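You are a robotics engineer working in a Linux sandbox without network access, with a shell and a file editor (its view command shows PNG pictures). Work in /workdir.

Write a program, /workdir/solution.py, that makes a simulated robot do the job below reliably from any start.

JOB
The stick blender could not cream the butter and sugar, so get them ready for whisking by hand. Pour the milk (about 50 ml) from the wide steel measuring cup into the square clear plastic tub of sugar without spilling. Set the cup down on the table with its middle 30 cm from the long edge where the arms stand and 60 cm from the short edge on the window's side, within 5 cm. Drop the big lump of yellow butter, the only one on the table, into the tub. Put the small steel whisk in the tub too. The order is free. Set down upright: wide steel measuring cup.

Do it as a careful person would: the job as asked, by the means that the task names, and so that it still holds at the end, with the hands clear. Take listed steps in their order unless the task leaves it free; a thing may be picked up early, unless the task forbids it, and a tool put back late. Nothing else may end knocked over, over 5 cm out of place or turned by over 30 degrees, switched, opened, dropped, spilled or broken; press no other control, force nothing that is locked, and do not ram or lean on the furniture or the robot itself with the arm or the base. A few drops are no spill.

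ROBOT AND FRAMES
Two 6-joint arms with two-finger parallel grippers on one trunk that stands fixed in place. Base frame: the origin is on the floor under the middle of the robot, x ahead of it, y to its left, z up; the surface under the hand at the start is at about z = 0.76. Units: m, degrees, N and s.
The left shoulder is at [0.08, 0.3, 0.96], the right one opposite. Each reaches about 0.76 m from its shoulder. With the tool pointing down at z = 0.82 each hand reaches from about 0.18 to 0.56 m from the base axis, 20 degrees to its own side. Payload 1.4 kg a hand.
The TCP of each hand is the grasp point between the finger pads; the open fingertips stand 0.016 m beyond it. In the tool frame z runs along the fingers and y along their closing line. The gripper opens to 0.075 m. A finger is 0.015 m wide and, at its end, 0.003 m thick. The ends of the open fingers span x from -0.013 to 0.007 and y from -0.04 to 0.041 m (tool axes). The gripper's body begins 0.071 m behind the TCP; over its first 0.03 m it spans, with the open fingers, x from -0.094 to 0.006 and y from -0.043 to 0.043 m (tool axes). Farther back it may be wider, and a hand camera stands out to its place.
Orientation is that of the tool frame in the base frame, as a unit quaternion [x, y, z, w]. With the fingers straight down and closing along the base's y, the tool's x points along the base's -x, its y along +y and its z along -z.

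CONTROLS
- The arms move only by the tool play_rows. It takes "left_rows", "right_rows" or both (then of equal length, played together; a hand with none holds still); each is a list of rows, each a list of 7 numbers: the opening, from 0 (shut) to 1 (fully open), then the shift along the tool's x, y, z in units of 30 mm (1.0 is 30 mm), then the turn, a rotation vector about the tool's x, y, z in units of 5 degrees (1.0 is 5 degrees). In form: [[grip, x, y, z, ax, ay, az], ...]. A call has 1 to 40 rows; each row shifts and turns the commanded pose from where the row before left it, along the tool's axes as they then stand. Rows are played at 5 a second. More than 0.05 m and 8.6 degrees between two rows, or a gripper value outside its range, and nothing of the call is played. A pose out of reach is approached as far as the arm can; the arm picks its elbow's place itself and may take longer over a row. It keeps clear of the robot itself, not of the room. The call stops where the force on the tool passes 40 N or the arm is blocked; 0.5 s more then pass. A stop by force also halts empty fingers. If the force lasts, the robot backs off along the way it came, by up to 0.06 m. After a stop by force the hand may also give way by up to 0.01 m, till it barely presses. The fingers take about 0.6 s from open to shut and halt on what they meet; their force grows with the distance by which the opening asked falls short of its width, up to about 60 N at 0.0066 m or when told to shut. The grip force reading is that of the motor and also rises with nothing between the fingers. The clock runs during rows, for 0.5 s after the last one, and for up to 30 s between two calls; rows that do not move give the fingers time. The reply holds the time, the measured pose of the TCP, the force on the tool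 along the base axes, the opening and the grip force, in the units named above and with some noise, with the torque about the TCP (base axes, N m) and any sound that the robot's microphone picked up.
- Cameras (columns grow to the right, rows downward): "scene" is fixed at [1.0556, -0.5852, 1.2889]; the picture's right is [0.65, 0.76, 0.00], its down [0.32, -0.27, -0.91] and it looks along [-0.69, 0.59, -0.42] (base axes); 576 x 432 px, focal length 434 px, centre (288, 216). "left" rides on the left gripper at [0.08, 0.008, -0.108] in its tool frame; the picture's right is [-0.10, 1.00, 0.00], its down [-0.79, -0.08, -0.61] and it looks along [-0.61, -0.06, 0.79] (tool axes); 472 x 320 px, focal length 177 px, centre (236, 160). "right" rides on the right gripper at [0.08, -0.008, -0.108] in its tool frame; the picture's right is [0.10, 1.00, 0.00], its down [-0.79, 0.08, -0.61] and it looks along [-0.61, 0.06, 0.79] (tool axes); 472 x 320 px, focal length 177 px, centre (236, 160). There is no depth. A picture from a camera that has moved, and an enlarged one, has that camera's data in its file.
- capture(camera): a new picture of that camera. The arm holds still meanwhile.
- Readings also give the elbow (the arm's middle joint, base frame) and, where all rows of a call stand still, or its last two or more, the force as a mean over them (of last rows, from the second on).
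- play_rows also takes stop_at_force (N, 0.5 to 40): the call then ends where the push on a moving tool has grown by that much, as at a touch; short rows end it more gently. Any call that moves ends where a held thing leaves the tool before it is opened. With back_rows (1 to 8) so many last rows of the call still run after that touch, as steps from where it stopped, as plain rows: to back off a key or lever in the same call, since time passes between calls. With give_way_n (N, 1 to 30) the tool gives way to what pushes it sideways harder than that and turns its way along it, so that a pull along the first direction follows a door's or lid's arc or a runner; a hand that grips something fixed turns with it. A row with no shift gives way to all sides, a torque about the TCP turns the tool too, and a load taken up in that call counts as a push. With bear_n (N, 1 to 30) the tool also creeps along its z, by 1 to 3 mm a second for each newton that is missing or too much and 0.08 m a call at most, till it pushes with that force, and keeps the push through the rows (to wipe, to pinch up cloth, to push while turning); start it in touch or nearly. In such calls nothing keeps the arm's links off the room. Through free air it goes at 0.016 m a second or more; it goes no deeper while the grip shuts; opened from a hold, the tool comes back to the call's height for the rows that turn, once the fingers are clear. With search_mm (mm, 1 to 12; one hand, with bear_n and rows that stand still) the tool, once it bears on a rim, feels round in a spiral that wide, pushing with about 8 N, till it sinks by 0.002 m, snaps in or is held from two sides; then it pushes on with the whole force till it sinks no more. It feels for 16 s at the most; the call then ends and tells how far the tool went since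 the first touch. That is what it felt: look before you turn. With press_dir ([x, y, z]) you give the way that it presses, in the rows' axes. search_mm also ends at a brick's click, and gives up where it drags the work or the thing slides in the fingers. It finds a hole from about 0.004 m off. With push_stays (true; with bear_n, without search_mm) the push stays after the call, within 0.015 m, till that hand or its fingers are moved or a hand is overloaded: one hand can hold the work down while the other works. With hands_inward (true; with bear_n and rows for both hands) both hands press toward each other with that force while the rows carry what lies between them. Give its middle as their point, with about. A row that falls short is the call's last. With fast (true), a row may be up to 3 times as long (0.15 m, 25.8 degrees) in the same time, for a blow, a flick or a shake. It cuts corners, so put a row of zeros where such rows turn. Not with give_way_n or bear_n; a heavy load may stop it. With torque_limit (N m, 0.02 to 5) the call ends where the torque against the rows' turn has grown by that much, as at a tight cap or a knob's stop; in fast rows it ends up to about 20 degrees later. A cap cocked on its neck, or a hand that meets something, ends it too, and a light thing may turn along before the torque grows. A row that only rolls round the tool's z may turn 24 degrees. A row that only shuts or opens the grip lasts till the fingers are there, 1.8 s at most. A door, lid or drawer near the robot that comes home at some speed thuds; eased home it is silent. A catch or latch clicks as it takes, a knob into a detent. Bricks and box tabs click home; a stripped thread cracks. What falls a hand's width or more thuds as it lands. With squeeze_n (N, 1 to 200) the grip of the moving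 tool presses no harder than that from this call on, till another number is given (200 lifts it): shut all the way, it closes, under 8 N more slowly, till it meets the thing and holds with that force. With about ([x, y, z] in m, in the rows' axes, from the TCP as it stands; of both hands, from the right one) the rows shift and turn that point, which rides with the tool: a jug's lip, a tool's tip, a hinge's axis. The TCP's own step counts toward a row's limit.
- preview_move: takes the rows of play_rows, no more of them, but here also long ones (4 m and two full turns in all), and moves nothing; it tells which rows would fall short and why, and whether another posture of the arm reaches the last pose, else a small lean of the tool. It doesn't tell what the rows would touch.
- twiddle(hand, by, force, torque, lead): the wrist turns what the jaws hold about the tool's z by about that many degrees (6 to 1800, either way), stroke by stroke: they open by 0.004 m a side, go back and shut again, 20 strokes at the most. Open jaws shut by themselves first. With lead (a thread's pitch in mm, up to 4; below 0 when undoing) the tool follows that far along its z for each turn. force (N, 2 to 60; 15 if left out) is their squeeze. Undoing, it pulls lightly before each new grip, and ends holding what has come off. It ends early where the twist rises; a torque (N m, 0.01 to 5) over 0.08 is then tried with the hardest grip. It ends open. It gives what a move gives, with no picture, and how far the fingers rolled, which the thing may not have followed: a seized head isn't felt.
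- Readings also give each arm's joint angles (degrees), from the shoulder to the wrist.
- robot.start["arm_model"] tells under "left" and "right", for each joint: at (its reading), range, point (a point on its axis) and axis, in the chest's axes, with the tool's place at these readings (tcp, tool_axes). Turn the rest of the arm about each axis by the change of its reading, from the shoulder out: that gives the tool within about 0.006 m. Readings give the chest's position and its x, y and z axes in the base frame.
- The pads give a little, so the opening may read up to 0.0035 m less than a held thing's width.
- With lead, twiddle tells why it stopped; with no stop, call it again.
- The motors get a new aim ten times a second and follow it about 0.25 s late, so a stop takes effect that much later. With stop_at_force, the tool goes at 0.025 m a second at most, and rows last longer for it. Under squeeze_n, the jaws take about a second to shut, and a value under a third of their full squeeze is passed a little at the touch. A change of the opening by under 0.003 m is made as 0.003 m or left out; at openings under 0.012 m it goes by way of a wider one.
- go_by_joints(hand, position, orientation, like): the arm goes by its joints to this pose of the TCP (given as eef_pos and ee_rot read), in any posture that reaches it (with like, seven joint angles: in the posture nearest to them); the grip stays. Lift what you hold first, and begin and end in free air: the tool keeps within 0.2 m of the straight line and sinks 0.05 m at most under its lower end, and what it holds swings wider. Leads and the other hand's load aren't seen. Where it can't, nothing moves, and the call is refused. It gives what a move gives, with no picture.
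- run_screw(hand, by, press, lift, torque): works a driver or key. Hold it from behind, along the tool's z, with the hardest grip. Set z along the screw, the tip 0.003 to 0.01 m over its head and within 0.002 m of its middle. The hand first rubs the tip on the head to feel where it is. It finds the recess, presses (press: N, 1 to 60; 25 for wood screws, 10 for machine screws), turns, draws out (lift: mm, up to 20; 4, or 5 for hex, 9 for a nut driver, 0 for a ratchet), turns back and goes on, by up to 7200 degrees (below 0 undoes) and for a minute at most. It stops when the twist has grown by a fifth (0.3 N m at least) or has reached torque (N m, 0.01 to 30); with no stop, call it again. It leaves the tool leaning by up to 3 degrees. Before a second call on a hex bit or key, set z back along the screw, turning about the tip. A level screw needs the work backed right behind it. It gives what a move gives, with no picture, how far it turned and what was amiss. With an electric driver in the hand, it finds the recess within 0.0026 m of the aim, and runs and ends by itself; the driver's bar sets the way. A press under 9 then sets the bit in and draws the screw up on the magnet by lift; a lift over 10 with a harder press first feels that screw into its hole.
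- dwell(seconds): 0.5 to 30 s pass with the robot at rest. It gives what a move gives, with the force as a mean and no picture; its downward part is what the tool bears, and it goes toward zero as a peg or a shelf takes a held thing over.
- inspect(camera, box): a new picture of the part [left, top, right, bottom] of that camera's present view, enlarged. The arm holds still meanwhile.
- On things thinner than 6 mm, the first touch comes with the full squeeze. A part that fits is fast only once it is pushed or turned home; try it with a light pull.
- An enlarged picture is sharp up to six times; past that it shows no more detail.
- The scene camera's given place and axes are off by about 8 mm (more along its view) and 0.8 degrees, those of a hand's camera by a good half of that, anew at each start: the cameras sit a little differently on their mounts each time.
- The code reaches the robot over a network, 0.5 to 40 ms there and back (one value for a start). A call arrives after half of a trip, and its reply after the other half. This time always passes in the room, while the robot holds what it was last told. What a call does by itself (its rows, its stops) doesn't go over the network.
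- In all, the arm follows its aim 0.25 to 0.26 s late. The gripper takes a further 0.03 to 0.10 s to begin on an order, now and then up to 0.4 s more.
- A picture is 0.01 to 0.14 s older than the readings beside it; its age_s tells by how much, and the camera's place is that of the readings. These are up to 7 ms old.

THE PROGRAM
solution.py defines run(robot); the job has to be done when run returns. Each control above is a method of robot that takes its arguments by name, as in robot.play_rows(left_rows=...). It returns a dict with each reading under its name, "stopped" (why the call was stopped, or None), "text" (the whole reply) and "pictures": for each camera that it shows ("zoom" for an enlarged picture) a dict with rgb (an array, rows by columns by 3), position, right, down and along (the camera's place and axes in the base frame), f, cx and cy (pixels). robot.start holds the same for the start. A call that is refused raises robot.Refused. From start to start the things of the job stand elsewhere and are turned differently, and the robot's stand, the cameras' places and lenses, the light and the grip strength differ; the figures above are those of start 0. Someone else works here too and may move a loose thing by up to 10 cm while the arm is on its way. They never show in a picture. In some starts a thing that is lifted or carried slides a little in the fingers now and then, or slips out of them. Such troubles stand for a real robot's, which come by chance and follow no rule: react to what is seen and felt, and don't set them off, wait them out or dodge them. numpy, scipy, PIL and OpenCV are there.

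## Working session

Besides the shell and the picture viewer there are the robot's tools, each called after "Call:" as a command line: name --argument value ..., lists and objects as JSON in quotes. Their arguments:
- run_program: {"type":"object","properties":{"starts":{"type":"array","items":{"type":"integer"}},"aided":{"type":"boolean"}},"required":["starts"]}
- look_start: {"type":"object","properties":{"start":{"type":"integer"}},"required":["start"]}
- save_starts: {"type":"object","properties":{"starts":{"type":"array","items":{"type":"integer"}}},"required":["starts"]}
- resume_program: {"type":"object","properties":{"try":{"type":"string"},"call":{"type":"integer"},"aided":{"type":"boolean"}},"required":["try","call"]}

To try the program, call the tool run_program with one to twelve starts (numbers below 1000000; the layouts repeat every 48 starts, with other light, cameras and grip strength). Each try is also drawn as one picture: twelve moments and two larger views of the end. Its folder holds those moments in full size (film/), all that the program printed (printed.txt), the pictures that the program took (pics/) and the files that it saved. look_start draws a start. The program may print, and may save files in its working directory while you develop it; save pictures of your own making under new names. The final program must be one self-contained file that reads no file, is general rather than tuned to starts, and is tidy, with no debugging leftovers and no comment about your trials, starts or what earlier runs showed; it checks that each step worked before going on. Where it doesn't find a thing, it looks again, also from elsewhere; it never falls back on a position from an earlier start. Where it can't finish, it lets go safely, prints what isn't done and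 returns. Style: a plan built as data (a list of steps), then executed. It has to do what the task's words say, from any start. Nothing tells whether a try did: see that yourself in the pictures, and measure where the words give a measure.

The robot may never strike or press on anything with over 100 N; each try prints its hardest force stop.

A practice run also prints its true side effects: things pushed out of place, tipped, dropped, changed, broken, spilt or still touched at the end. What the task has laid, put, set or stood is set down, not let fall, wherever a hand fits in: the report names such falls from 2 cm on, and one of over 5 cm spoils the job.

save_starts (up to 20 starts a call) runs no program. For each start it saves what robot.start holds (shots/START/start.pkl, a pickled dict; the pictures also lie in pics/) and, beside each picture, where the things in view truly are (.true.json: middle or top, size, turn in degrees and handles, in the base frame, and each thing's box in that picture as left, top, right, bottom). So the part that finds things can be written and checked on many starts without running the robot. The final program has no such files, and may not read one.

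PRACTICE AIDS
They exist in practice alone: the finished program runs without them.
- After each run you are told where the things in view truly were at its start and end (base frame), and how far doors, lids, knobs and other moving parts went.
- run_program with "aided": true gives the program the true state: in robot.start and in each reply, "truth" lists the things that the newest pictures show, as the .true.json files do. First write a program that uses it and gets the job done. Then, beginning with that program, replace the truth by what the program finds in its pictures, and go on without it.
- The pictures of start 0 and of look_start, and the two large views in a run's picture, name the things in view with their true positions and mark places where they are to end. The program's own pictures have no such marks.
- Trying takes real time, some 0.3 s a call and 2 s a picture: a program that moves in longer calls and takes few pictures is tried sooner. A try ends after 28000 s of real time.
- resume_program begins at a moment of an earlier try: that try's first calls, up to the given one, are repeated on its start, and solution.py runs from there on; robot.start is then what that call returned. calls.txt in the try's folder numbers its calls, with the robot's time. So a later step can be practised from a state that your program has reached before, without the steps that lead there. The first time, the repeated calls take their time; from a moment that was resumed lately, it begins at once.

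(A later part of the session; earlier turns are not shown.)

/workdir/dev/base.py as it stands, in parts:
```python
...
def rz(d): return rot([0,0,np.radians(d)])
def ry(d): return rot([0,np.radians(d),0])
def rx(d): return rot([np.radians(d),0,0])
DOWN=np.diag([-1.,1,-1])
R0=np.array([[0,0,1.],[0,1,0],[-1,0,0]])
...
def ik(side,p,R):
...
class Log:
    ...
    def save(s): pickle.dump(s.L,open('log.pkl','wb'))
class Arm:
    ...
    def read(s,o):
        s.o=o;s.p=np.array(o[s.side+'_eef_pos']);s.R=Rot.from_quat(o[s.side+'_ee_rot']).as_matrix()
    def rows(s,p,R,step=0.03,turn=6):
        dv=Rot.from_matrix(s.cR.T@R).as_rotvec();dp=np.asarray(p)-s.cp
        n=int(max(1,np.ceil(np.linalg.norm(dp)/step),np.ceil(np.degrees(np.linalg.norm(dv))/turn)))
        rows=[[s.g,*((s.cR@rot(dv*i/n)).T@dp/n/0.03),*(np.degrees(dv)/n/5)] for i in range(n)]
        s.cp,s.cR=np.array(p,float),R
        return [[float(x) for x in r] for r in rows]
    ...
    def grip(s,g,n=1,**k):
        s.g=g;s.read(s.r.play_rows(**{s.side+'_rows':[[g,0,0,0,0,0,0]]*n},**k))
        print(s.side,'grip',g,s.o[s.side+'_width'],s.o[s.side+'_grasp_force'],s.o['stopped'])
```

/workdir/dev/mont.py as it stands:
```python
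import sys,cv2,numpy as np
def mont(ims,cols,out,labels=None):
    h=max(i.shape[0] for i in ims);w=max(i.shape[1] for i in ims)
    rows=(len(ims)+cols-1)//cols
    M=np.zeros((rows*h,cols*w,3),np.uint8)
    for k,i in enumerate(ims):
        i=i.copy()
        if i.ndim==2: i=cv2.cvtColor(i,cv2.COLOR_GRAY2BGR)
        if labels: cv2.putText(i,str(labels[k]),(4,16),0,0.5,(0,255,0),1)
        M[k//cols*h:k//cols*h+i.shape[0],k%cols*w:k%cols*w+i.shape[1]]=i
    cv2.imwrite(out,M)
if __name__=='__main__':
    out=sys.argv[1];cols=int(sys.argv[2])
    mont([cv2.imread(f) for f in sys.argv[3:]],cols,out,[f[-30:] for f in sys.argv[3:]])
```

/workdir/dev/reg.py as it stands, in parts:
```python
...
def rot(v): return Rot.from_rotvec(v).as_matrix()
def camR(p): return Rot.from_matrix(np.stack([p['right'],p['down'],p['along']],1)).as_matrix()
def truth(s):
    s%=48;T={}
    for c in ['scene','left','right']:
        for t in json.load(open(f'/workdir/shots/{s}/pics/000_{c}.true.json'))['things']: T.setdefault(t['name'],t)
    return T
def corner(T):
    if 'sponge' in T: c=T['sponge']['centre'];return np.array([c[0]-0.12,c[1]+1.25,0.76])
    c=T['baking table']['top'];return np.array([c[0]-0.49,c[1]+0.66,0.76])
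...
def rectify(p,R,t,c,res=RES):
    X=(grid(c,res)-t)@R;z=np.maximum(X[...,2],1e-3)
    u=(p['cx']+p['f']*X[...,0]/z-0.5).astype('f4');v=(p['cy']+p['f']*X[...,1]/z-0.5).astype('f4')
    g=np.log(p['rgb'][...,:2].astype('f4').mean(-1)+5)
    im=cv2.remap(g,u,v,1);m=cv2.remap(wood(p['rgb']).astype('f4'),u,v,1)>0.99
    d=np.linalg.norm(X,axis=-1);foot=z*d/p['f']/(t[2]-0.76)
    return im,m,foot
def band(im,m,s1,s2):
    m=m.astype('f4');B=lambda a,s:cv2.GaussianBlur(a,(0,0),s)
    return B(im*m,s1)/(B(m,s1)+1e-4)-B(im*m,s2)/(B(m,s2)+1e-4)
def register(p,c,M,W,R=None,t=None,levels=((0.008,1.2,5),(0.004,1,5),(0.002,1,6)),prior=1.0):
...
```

View /workdir/v/a.png

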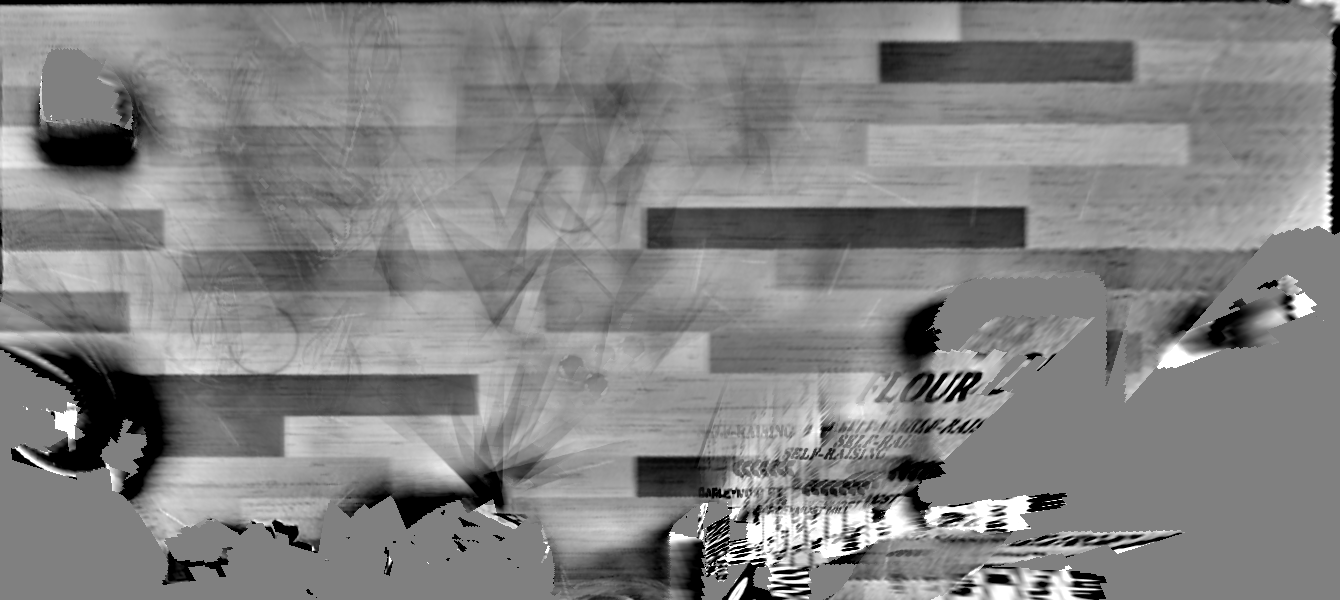

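```bash
cd /workdir; cat > dev/reg2.py <<'E'
from reg import *
np.set_printoptions(precision=1,suppress=True,linewidth=200)
M,W=pickle.load(open('dev/map0.pkl','rb'))
W=W.copy();W[350:,690:]=0;W[480:]=0
def best(p,c,M,W):
    out=[]
    for e in [(0,0,0),(0,3,0),(0,-3,0),(3,0,0),(-3,0,0),(0,0,3),(0,0,-3)]:
        R=rot(np.radians(e))@camR(p)
        R,t,q=register(p,c,M,W,R,p['position'],levels=((0.008,1.5,6),(0.004,1,5)));out.append((q,R,t))
        if q>0.7:break
    q,R,t=max(out,key=lambda o:o[0])
    return register(p,c,M,W,R,t,levels=((0.002,1,6),))
def err(p,R,t): return np.r_[np.degrees(Rot.from_matrix(R@camR(p).T).as_rotvec()),(t-p['position'])*1000]
if __name__=='__main__':
  A={'left':[],'right':[]};items=[]
  for s in range(20):
    d=pickle.load(open(f'shots/{s}/start.pkl','rb'));o=[]
    for side in A:
        p=d['pictures'][side];c=corner(truth(s));R,t,q=best(p,c,M,W);o+=[err(p,R,t),round(q,2)]
        if q>0.5:A[side].append(err(p,R,t));items.append((p,R,t,c))
    print(s,*o)
  for side in A: print(side,np.mean(A[side],0),np.std(A[side],0))
  L=pickle.load(open('runs/004_start0/log.pkl','rb'))
  for n,k,o in L:
    if n=='capture':
        p=o['pictures'][k['camera']];R,t,q=best(p,corner(truth(0)),M,W);print(k,p['position']*100,err(p,R,t),round(q,2))
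E
time python dev/reg2.py
```

```text
0 [-0.3  2.1  1.7 -1.6 -5.4  7. ] 0.65 [ 1.4  1.1 -0.3  5.7 -9.4 -0.4] 0.41
1 [ 0.2  1.3  1.6 -5.9 -0.8  1.7] 0.75 [ 0.5  4.5 -2.6  9.1 -1.2  0.7] 0.64
2 [-0.5 -1.4  2.1 -1.4 -5.5 -2.6] 0.7 [-0.1 -2.5 -1.4  3.8 -3.9 -6.9] 0.61
3 [ 0.2 -0.5  1.  -2.6 -3.2 -1.6] 0.65 [ 0.3  2.2  3.   7.1 -7.7 -3.8] 0.54
4 [-0.8  0.1 -0.1 -1.7  7.8  0.1] 0.72 [ 0.3 -1.   0.2  1.3 -9.9 -3.7] 0.62
5 [ 0.5  1.2 -1.2  5.3  1.4 -2.6] 0.66 [-0.5  0.2  1.8  3.3 -9.6  5.1] 0.64
6 [  1.    1.9   4.2   4.7 -13.6  -3.3] 0.54 [-1.6 -0.5  3.7  4.4 -5.9 -3.9] 0.63
7 [ 0.4  0.4  3.3  2.7 -9.  -0.9] 0.72 [-1.8  2.8  1.7  7.8 -4.8 -1.8] 0.62
8 [  2.2   0.2   3.6   3.  -13.4  -3.9] 0.71 [  2.3   1.7  -2.5   1.4 -10.8   2.6] 0.56
9 [  1.4  -0.4   3.2  -8.9 -10.1   6.4] 0.72 [ 1.1  1.2 -2.8 -7.5 -1.   3.9] 0.58
10 [-1.3 -1.2 -2.6 -5.2  5.2 -0.1] 0.69 [  0.7  -1.9  -0.9  -0.7 -11.3  -5.3] 0.59
11 [ 1.   0.2 -2.6 -6.   2.1  3.4] 0.73 [ 2.2  0.4 -2.1  2.7 -1.6  7.1] 0.6
12 [-0.9  1.2  4.1  0.8 -1.7 -2. ] 0.56 [  1.    1.7   2.4   2.5 -10.3   2.1] 0.58
13 [ 0.5 -0.7  1.   2.4 -5.9 -2. ] 0.72 [-1.2  2.1  4.   6.  -4.2  1.3] 0.55
14 [ 1.2  1.3 -0.7  5.7 -4.6  1.8] 0.67 [-0.7 -2.  -1.   2.2 -6.1 -6.8] 0.58
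15 [ 0.2 -0.3 -0.2 -5.7 -2.8 -1.5] 0.64 [  0.9   2.    0.8  -1.1 -10.8   4.3] 0.47
16 [ 0.7 -0.2 -4.8 -4.   2.  -3. ] 0.7 [ 2.8 -1.1  0.1  4.3 -5.1 -0.6] 0.55
17 [-0.6 -0.2  1.2 -2.2 -2.4  2.3] 0.68 [ 0.9  2.2 -0.7 10.6  0.7  3.9] 0.49
18 [-2.8  3.9  1.3  2.7 -5.7  9.9] 0.62 [ 2.   0.6 -3.2 -0.4  1.5 -1.2] 0.62
19 [-2.7  1.7  3.   2.9 -3.5 -3. ] 0.72 [-0.2  1.  -2.2  2.6 -1.1  4.8] 0.51
left [-0.   0.5  1.  -0.8 -3.5  0.3] [1.2 1.3 2.4 4.2 5.5 3.7]
right [ 0.4  0.5 -0.1  2.9 -5.5 -0.4] [1.3 1.8 2.3 3.7 3.9 4.2]
{'camera': 'left'} [ 23.4  21.  113.9] [ 0.4  2.1  1.7 -1.6 -3.9  4.8] 0.7
{'camera': 'right'} [ 23.3 -20.9 113.9] [-0.2  0.5 -0.9  3.7 -2.6 -6.1] 0.54
{'camera': 'right'} [ 32.6 -23.4 112.2] [ 0.1  0.6 -0.8  3.1 -2.  -4.5] 0.51
{'camera': 'left'} [ 23.2  51.8 114.2] [-2.7  1.8  1.5 -2.1 -7.2 -0.5] 0.69
{'camera': 'left'} [ 36.9  16.  102.9] [ 0.7  1.8  1.6 -1.1 -3.8  6.8] 0.62
{'camera': 'left'} [ 39.5  14.  103. ] [ 1.   2.1  1.9 -1.7 -4.5  6.3] 0.59
{'camera': 'left'} [ 11.7  24.4 100. ] [-0.4  1.1  1.   5.7 -2.7  1.3] 0.68
real	0m59.605s
user	0m59.637s
sys	0m1.423s
```

```bash
cd /workdir; cat >> dev/base.py <<'E'
def fk(side,q):
    R=rz(q[0]);p=np.array([0.06,0.3 if side=='left' else -0.3,0.96])+R@[0.02,0,0]
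    R=R@ry(q[1]);p=p+R@[0,0,0.264];R=R@ry(q[2]);p=p+R@[0.245,0,0.06];R=R@ry(q[3]);p=p+R@[0.074,0,0]
    R=R@rz(q[4])@rx(q[5]);return p+R@[0.1663,0,-0.044],R@R0
def jgo(a,p,R):
    q0=ik(a.side,a.cp,a.cR)[0];q1,m=ik(a.side,p,R);assert m>0,(p,m,q1)
    n=int(np.abs(q1-q0).max()/3.5)+2;rows=[]
    for t in np.linspace(0,1,n+1)[1:]: rows+=a.rows(*fk(a.side,q0+(q1-q0)*t),0.045,8)
    for i in range(0,len(rows),40): a.read(a.r.play_rows(**{a.side+'_rows':rows[i:i+40]}))
    print(a.side,'jgo',np.round(p,3),'err mm',((a.p-p)*1000).round(1),'deg',np.degrees(Rot.from_matrix(a.R@R.T).as_rotvec()).round(1),a.o['stopped'],[k for k in a.o if 'reach' in k],'F',a.o[a.side+'_contact_force'],'m',m.round())
def px(p,X):
    d=np.asarray(X)-p['position'];z=d@p['along']
    return np.stack([p['cx']+p['f']*(d@p['right'])/z,p['cy']+p['f']*(d@p['down'])/z],-1)
def zoom(r,cam,p,X,rad):
    u=px(p,X);s=p['f']*rad/((np.asarray(X)-p['position'])@p['along']);H,W=p['rgb'].shape[:2]
    b=[max(0,u[0]-s*W/H),max(0,u[1]-s),min(W,u[0]+s*W/H),min(H,u[1]+s)]
    return r.inspect(camera=cam,box=[int(x) for x in b])
E
cat > dev/e2.py <<'E'
def run(robot):
    r=Log(robot)
    try:
        L=Arm(r,'left');Rr=Arm(r,'right');sc=robot.start['pictures']['scene']
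        T={t['name']:np.array(t['centre']) for t in robot.start['truth'] if 'centre' in t}
        cup,tub,but,wh=[T[n] for n in ['wide steel measuring cup','clear plastic tub','butter piece','small steel whisk']]
        for X,rad in [(cup,0.07),(tub,0.1),(but,0.05),(wh,0.1)]: zoom(r,'scene',sc,X,rad)
        P=np.array([0.42,-0.3,0.92]);d=P-sc['position'];az=np.degrees(np.arctan2(d[1],d[0]))
        for a in [az-180,az-90]:
            a=(a+90)%180-90
            jgo(Rr,P,rz(a)@DOWN);zoom(r,'scene',sc,Rr.p+[0,0,0.1],0.14)
        Rr.grip(0,4);zoom(r,'scene',sc,Rr.p+[0,0,0.1],0.14);r.capture(camera='right');Rr.grip(1,4)
        for a,X,rad,views in [(L,cup,0.06,[(0,15,.1),(-60,30,.1),(50,20,.1)]),(Rr,but,0.05,[(0,10,.08),(70,20,.08)]),(Rr,wh,0.1,[(0,20,.1)]),(Rr,tub,0.09,[(30,40,.16),(30,60,.16)])]:
            for az,pi,d in views:
                R=rz(az)@ry(-pi)@DOWN;p=X-R@[-0.0,0,d]+[0,0,0.02]
                if X is tub: p=X-R@[0.05,0,0.1]+[0,0,0.12]
                if ik(a.side,p,R)[1]<2: print('skip',az,pi,ik(a.side,p,R));continue
                jgo(a,p,R);o=r.capture(camera=a.side);zoom(r,a.side,o['pictures'][a.side],X,rad)
            if a is L: jgo(L,[0.35,0.35,0.95],DOWN)
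    finally: r.save()
E
cat dev/base.py dev/e2.py > solution.py
```

```text
(no output)
```

Call:
run_program --starts '[12]' --aided true

```text
start 12: the program ran to its end; ended at 45 s after 34 calls; force stops 0; side effects: none; picture: runs/005_start12/film.png
truly, at the start (base frame, m): butter piece middle [0.397, -0.058, 0.789], turned 12.0 degrees; clear plastic tub middle [0.614, -0.023, 0.831], turned -115.0 degrees; wide steel measuring cup middle [0.543, 0.226, 0.808], turned 75.0 degrees; baking table top [0.82, 0.14, 0.76], turned -90.0 degrees; small steel whisk middle [0.497, -0.276, 0.783], turned -103.0 degrees; sponge middle [0.45, -0.45, 0.776]; large glass mixing bowl middle [0.754, -0.467, 0.813], turned -90.0 degrees; kitchen scale middle [0.745, 0.47, 0.769], turned -90.0 degrees; steel serving spoon middle [0.802, -0.46, 0.833], turned -173.0 degrees
truly, at the end (base frame, m): butter piece middle [0.397, -0.058, 0.789], turned 12.0 degrees; clear plastic tub middle [0.614, -0.023, 0.831], turned -115.0 degrees; wide steel measuring cup middle [0.543, 0.226, 0.808], turned 75.0 degrees; baking table top [0.82, 0.14, 0.76], turned -90.0 degrees; small steel whisk middle [0.497, -0.276, 0.783], turned -103.0 degrees; salt mill plunger middle [0.818, -0.049, 0.878], slid to -0.0 (shut 0.0, open 0.016); steel salt mill middle [0.818, -0.049, 0.812], turned -90.0 degrees; kitchen scale tare button middle [0.659, 0.415, 0.779], slid to -0.0 (shut 0.0, open 0.002); strawberry middle [0.88, -0.096, 0.781], turned 33.0 degrees; strawberry middle [0.876, -0.14, 0.781], turned 8.0 degrees; strawberry middle [0.906, -0.099, 0.797], turned -40.0 degrees; strawberry middle [0.894, -0.122, 0.784], turned 71.0 degrees; strawberry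 middle [0.906, -0.072, 0.78], turned -70.0 degrees; strawberry middle [0.897, -0.172, 0.78], turned -134.0 degrees; strawberry middle [0.927, -0.125, 0.804], turned 44.0 degrees; strawberry middle [0.914, -0.151, 0.784], turned -62.0 degrees
truly, parts that move: salt mill plunger slides from 0 (shut) to 16 (open) mm: -0 at the start, -0 to -0 on the way, -0 at the end; kitchen scale tare button slides from 0 (shut) to 2 (open) mm: -0 at the start, -0 to -0 on the way, -0 at the end
right jgo [ 0.42 -0.3   0.92] err mm [-1.  -1.4  0.9] deg [-0.2 -0.6 -0.5] None [] F [-7.0, 0.1, -2.3] m 18.0
right jgo [ 0.42 -0.3   0.92] err mm [ 0.   0.8 -2.7] deg [0.2 0.6 0.8] None [] F [4.9, -1.0, 0.4] m 22.0
right grip 0 0.0 28.5 None
right grip 1 0.0749 0.1 None
left jgo [0.517 0.226 0.925] err mm [-1.5  2.6  2.7] deg [-0.4 -0.1 -0.2] None [] F [-11.2, 2.6, -3.1] m 25.0
left jgo [0.518 0.269 0.915] err mm [-0.1 -0.3 -4.3] deg [0.3 0.7 0.1] None [] F [4.2, -1.1, 0.7] m 34.0
left jgo [0.521 0.2   0.922] err mm [0.6 0.8 2.6] deg [-0.4 -0.3 -0.1] None [] F [-7.4, 3.2, -1.9] m 18.0
left jgo [0.35 0.35 0.95] err mm [ 1.4 -0.9 -1.8] deg [0.2 0.1 0.1] None [] F [4.5, -0.7, 0.8] m 17.0
right jgo [ 0.383 -0.058  0.888] err mm [-2.6 -1.9  3.2] deg [ 0.2  0.1 -0.6] None [] F [-5.1, -5.8, -0.8] m 32.0
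right jgo [ 0.388 -0.084  0.884] err mm [-1.2  0.6 -3.1] deg [-0.6  0.6 -0.2] None [] F [2.8, 2.5, 1.1] m 46.0
right jgo [ 0.463 -0.276  0.897] err mm [-3.6  2.2 -3.7] deg [-0.   0.9  0.7] None [] F [-1.6, -0.2, -1.1] m 47.0
skip 30 40 (array([ 25.91091965,  55.42545437, -76.23921489,  70.88565451,
         2.62709993,  -3.13461517]), np.float64(-53.854664113360634))
right jgo [ 0.561 -0.054  1.044] err mm [-1.9 -0.1 -2.2] deg [-0.1  0.7 -0.4] None [] F [-7.0, -3.1, -3.4] m 48.0
```

```bash
cd /workdir; ls runs/005_start12/pics/*.png | xargs -n1 basename | tr '\n' ' '; cat > dev/ov.py <<'E'
from reg import *
from base import px
L=pickle.load(open('runs/005_start12/log.pkl','rb'))
ims=[];last=None;n=0
for name,k,o in L:
    if name=='play_rows':last=o
    if name=='inspect' and k['camera']=='scene':
        p=o['pictures']['zoom'];im=p['rgb'][...,::-1].copy();n+=1
        if n in(5,6,7):
            im=cv2.resize((255*(im/255.)**0.6).astype('u1'),None,fx=1.6,fy=1.6,interpolation=cv2.INTER_CUBIC)
            P=np.array(last['right_eef_pos']);R=Rot.from_quat(last['right_ee_rot']).as_matrix()
            d=(P-p['position'])@R;ax=1 if abs(d[0])>abs(d[1]) else 0
            for z in np.arange(-0.2,0.021,0.02):
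                for a in np.arange(-0.12,0.121,0.02):
                    v=np.array([0,0,z]);v[ax]=a
                    if ax==1:v[0]=-0.044
                    u=px(p,P+R@v)*1.6
                    cv2.circle(im,tuple(int(x) for x in u),2,(0,0,255) if abs(a)<1e-6 or abs(z)<1e-6 else (0,255,0),-1)
            print(d/np.linalg.norm(d))
            ims.append(im[:,150:-150])
mont(ims,3,'v/a.png')
E
python dev/ov.py; python dev/mont.py v/b.png 4 $(ls runs/005_start12/pics/*zoom.png | sed -n '1,4p;8,20p')
```

```text
000_left.png 000_right.png 000_scene.png 001_zoom.png 002_zoom.png 003_zoom.png 004_zoom.png 006_zoom.png 009_zoom.png 011_zoom.png 012_right.png 016_left.png 017_zoom.png 019_left.png 020_zoom.png 023_left.png 024_zoom.png 028_right.png 029_zoom.png 031_right.png 032_zoom.png 035_right.png 036_zoom.png 039_right.png 040_zoom.png [ 0.96565916 -0.00796819  0.25968999]
[ 0.01221798 -0.95928584  0.28217265]
[ 0.00878288 -0.96052294  0.27806211]
```

View /workdir/v/a.png

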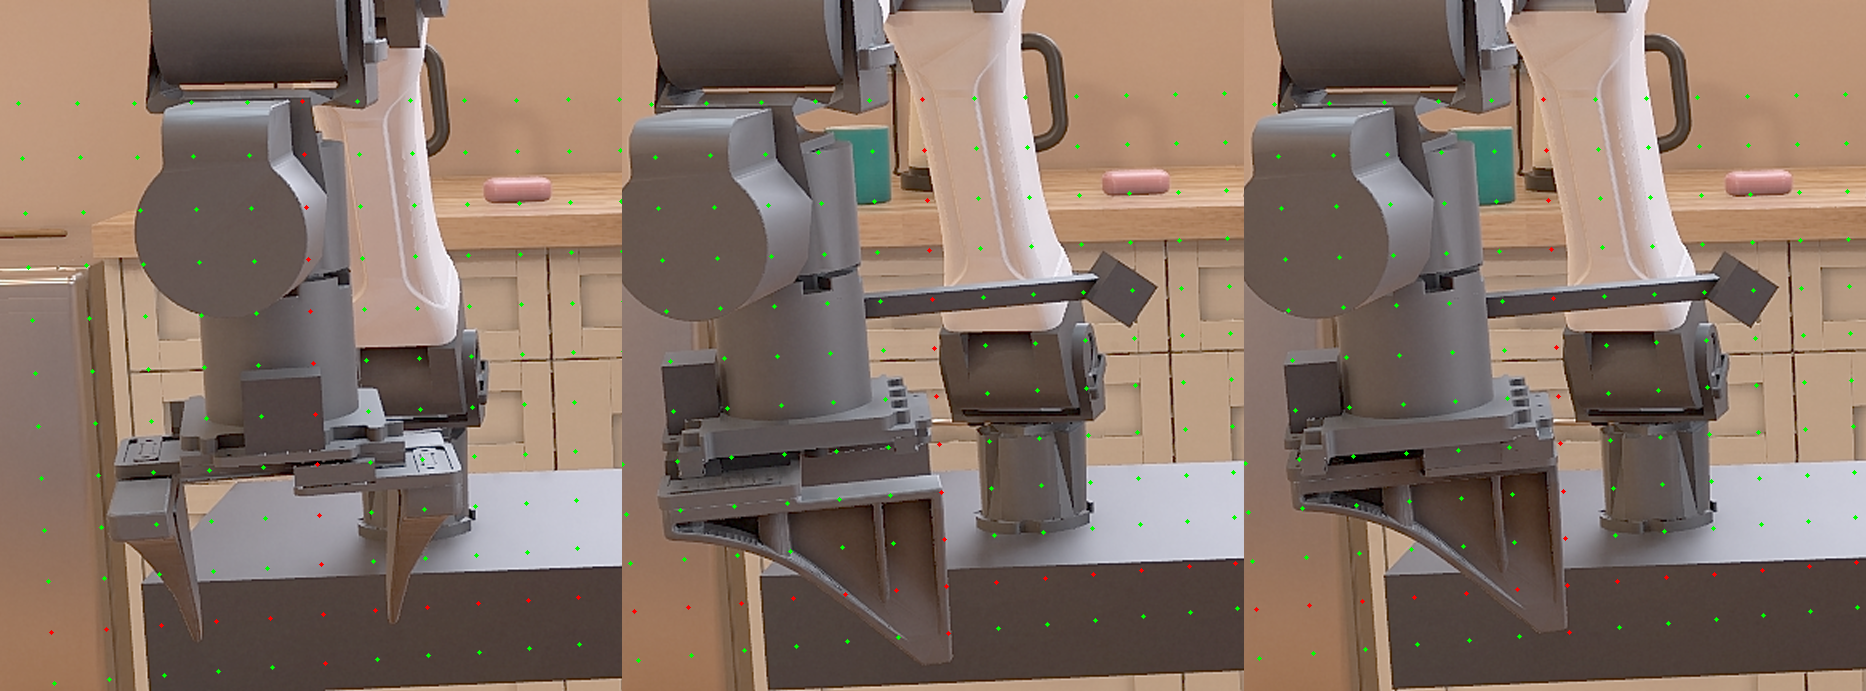

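View /workdir/v/b.png

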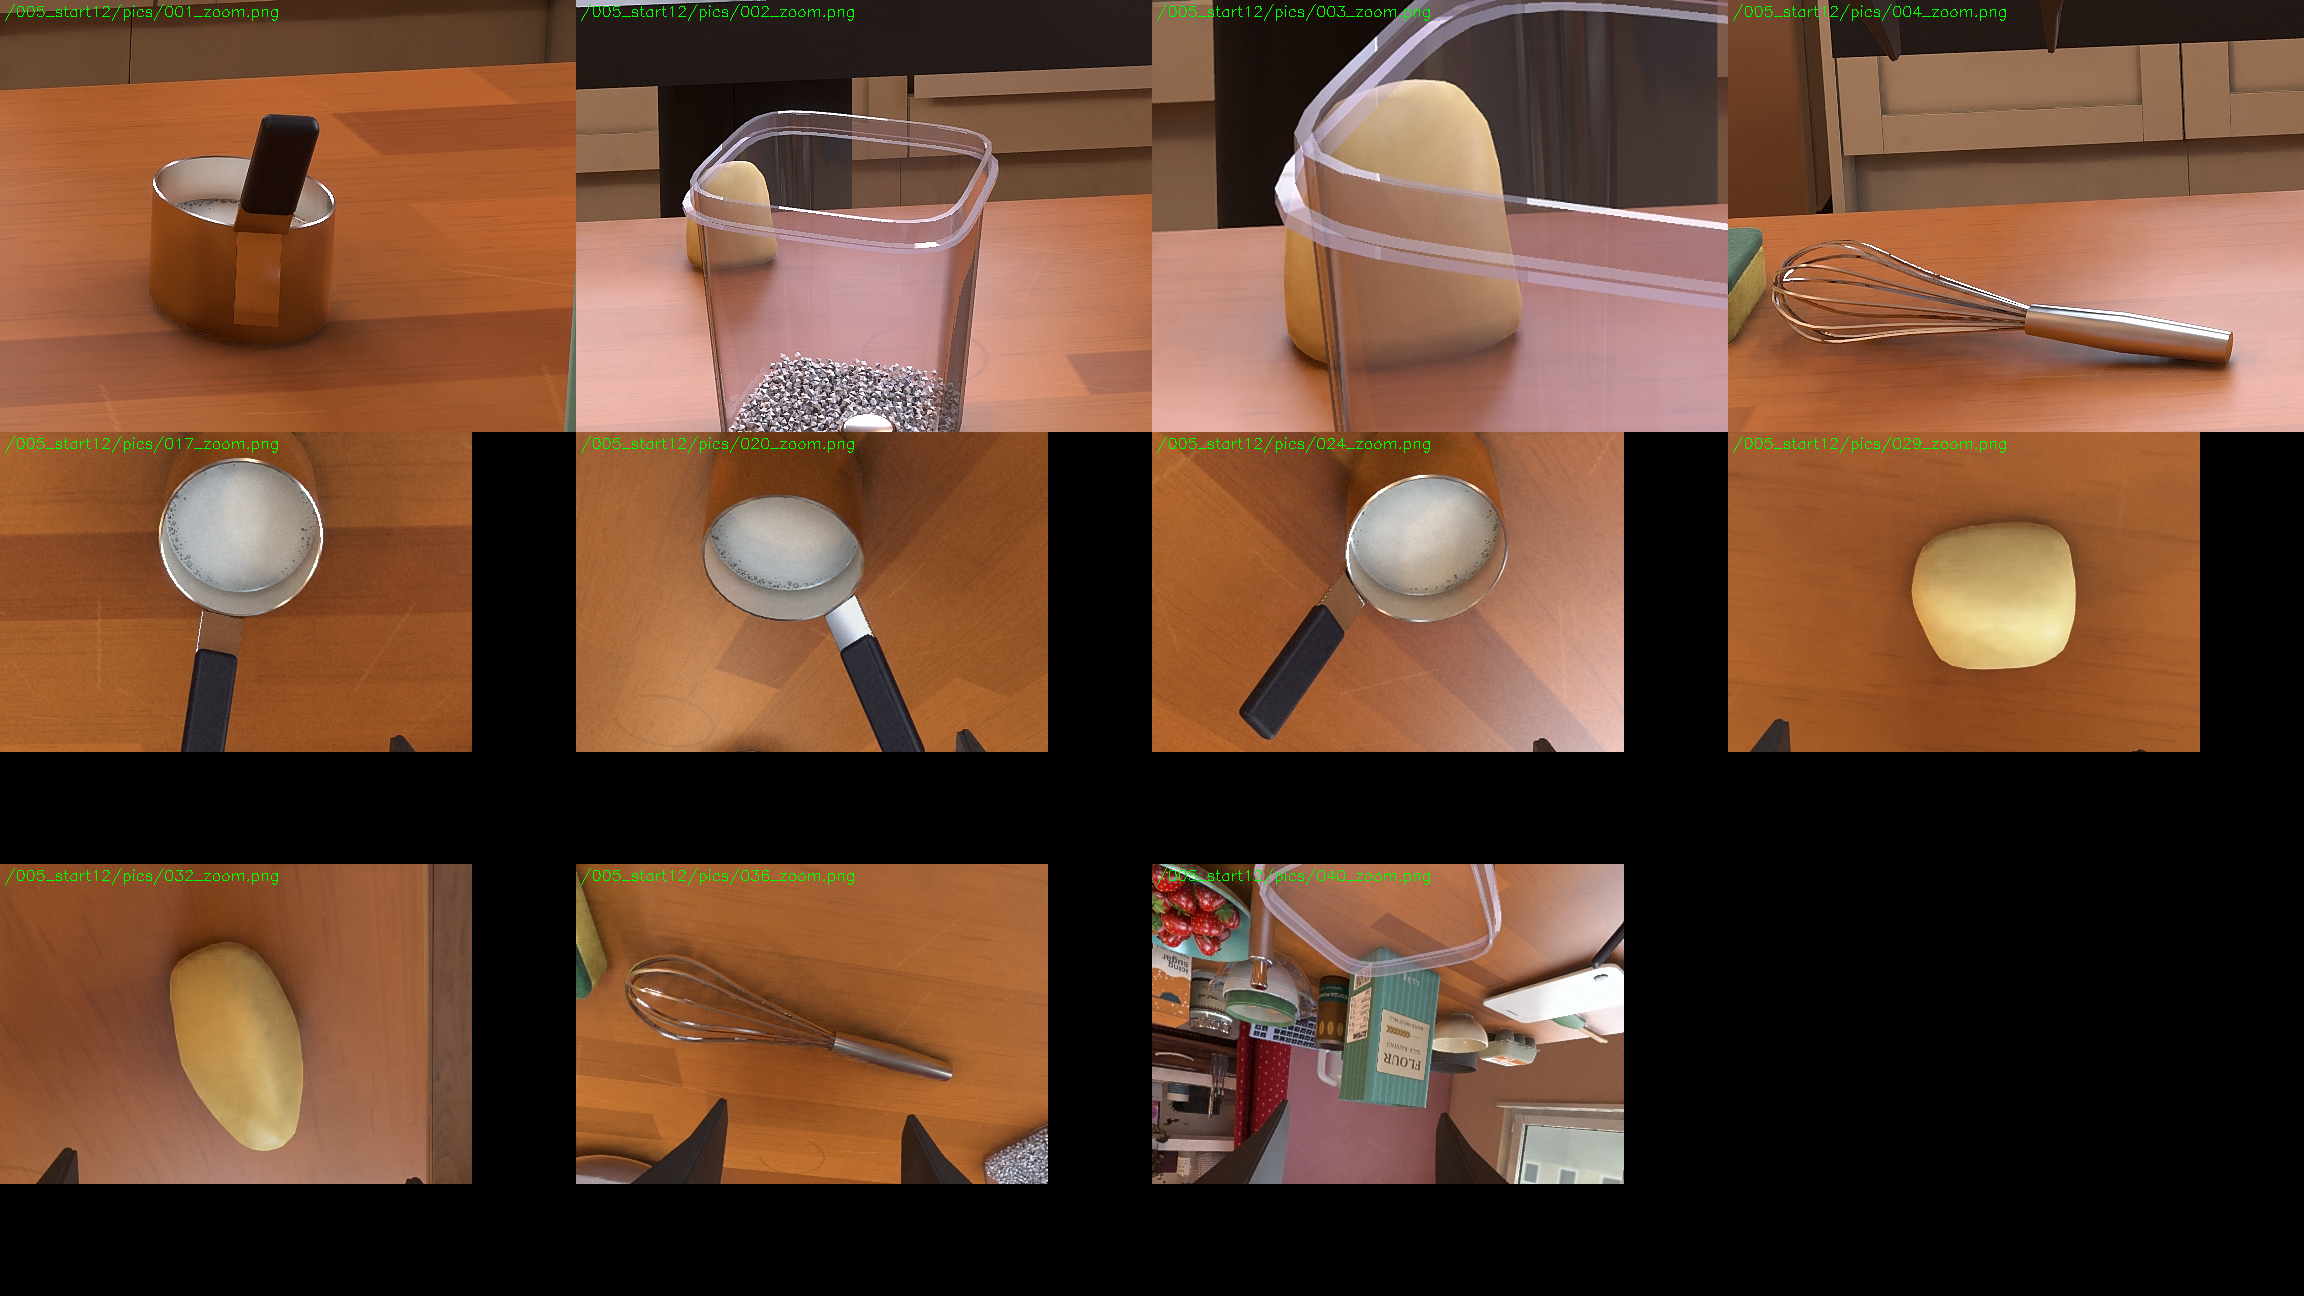

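```bash
cd /workdir
cat > dev/map2.py <<'E'
from reg2 import *
items=[]
for s in range(36):
    d=pickle.load(open(f'shots/{s}/start.pkl','rb'));c=corner(truth(s))
    for side in ['left','right','scene']:
        p=d['pictures'][side]
        R,t,q=best(p,c,M,W) if side!='scene' else register(p,c,M,W,prior=10)
        if q>0.5: items.append([p,R,t,c])
def build2(items):
    A=[];Wt=[]
    for p,R,t,c in items:
        im,m,foot=rectify(p,R,t,c);h=band(im,m,0.5,50)
        w=m*cv2.GaussianBlur(m.astype('f4'),(0,0),10)**4/(0.001+foot)**2*(foot<0.008)
        A.append(h.astype('f2'));Wt.append((w/1e5).astype('f2'))
    Mm=M
    for it in range(3):
        S=np.zeros((NX,NY));Q=np.zeros((NX,NY))
        for h,w in zip(A,Wt):
            h=h.astype('f4');e=cv2.GaussianBlur((h-Mm)**2,(0,0),4);w=w/(1+e/0.03**2)**2
            S+=h*w;Q+=w
        Mm=(S/(Q+1e-9)).astype('f4')
    Q[350:,690:]=0;Q[480:]=0
    return Mm,Q
M2,W2=build2(items)
pickle.dump((M2,W2),open('dev/map1.pkl','wb'))
E
time python dev/map2.py; sed -i 's/map0.pkl/map1.pkl/' dev/reg2.py; cat > dev/tri.py <<'E'
from reg2 import *
np.set_printoptions(precision=4)
L=pickle.load(open('runs/005_start12/log.pkl','rb'));c=corner(truth(12));Z=[]
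for n,k,o in L:
    if n=='capture':
        p=o['pictures'][k['camera']];R,t,q=best(p,c,M,W);print(k,err(p,R,t).round(1),round(q,2))
    if n=='inspect' and k['camera']!='scene': Z.append((o['pictures']['zoom'],R,t))
p=L[0][2]['pictures']['scene'];R,t,q=register(p,c,M,W,prior=10);print(err(p,R,t).round(1),q)
S=[(o['pictures']['zoom'],R,t) for n,k,o in L if n=='inspect' and k['camera']=='scene'][:4]
pickle.dump((S,Z),open('dev/z12.pkl','wb'))
E
python dev/tri.py
```

```text
{'camera': 'right'} [ 1.   0.9  2.1 -2.5 -2.6 -0.8] 0.73
{'camera': 'left'} [-1.   1.1  4.4 -0.6 -4.7 -2. ] 0.68
{'camera': 'left'} [-1.3  3.5  3.2 -3.8 -3.5 -6.2] 0.62
{'camera': 'left'} [-0.6 -0.7  4.   3.3  0.2 -5.9] 0.73
{'camera': 'right'} [ -0.8   1.6   1.6   0.6 -13.6   2. ] 0.61
{'camera': 'right'} [-1.   2.2  1.6  5.8 -6.2  6. ] 0.38
{'camera': 'right'} [-0.   2.3  1.9 -2.3 -4.7  3. ] 0.67
{'camera': 'right'} [ 0.1 -0.   0.2 -1.7 -0.4  1.5] 0.02
[-0.6 -0.  -0.6  6.1 -0.3  2. ] 0.579581159065066
real	2m7.841s
user	2m9.436s
sys	0m3.245s
```

```bash
cd /workdir; cat > dev/tri2.py <<'E'
from reg import *
from scipy.optimize import least_squares
np.set_printoptions(precision=4,suppress=True)
S,Z=pickle.load(open('dev/z12.pkl','rb'))
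def ray(v,u):
    p,R,t=v;d=R@np.array([(u[0]-p['cx'])/p['f'],(u[1]-p['cy'])/p['f'],1]);return t,d/np.linalg.norm(d)
def tri(*obs):
    A=np.zeros((3,3));b=np.zeros(3)
    for v,u in obs:
        t,d=ray(v,u);P=np.eye(3)-np.outer(d,d);A+=P;b+=P@t
    X=np.linalg.solve(A,b);return X-[0,0,.76]
def onz(v,u,z):
    t,d=ray(v,u);return t+d*(0.76+z-t[2])/d[2]-[0,0,.76]
def pr(v,X):
    p,R,t=v;Y=(X+[0,0,.76]-t)@R;return np.stack([p['cx']+p['f']*Y[...,0]/Y[...,2],p['cy']+p['f']*Y[...,1]/Y[...,2]],-1)
print('rim c',tri((Z[0],(241,105)),(Z[1],(207,126)),(Z[2],(274,116)),(S[0],(243,192))))
print('sleeve0',tri((Z[0],(216,219)),(Z[1],(281,210)),(Z[2],(181,185)),(S[0],(267,211))))
print('sleeve1',tri((Z[2],(106,290)),(S[0],(290,117))))
print('whisk end',tri((S[3],(502,347)),(Z[5],(375,210))),'neck',tri((S[3],(300,320)),(Z[5],(260,178))),'tip',tri((S[3],(45,290)),(Z[5],(50,118))))
print('wide',tri((S[3],(115,293)),(Z[5],(95,135))))
ims=[]
a=np.linspace(0,2*np.pi,40)
c=np.array([0.543,0.226,0])+0.021*np.array([np.cos(np.radians(75+90)),np.sin(np.radians(75+90)),0]);print(c)
for v in [Z[0],Z[1],Z[2],S[0]]:
    im=v[0]['rgb'][...,::-1].copy()
    for h,col in [(0,(255,0,0)),(0.042,(0,255,0))]:
        for u in pr(v,c+np.stack([.0288*np.cos(a),.0288*np.sin(a),h+0*a],1)): cv2.circle(im,(int(u[0]),int(u[1])),1,col,-1)
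    ims.append(im[:360,80:400])
v=S[1];im=v[0]['rgb'][...,::-1].copy()
def rs(w,r,n=6):
    return np.concatenate([[(w-r)*np.sqrt(2)*np.array([np.cos(k*np.pi/2+np.pi/4),np.sin(k*np.pi/2+np.pi/4)])+r*np.array([np.cos(t),np.sin(t)]) for t in k*np.pi/2+np.linspace(0,np.pi/2,n)] for k in range(4)])
for w,r,h,col in [(0.0605,0.026,0.130,(0,255,0)),(0.057,0.023,0.142,(255,0,0))]:
    P=np.c_[rs(w,r),np.full(24,h)]@rot([0,0,np.radians(-115)]).T+[0.614,-0.023,0]
    for u in pr(v,P): cv2.circle(im,(int(u[0]),int(u[1])),1,col,-1)
ims.append(im[:360,100:440])
mont(ims,5,'v/a.png')
E
python dev/tri2.py
```

```text
rim c [0.5207 0.2293 0.0383]
sleeve0 [0.559  0.2191 0.0517]
sleeve1 [0.5838 0.211  0.0944]
whisk end [ 0.5218 -0.1712  0.0078] neck [ 0.5018 -0.2633  0.0151] tip [ 0.4748 -0.3873  0.0218]
wide [ 0.4795 -0.3583  0.0227]
[0.5227 0.2314 0.    ]
```

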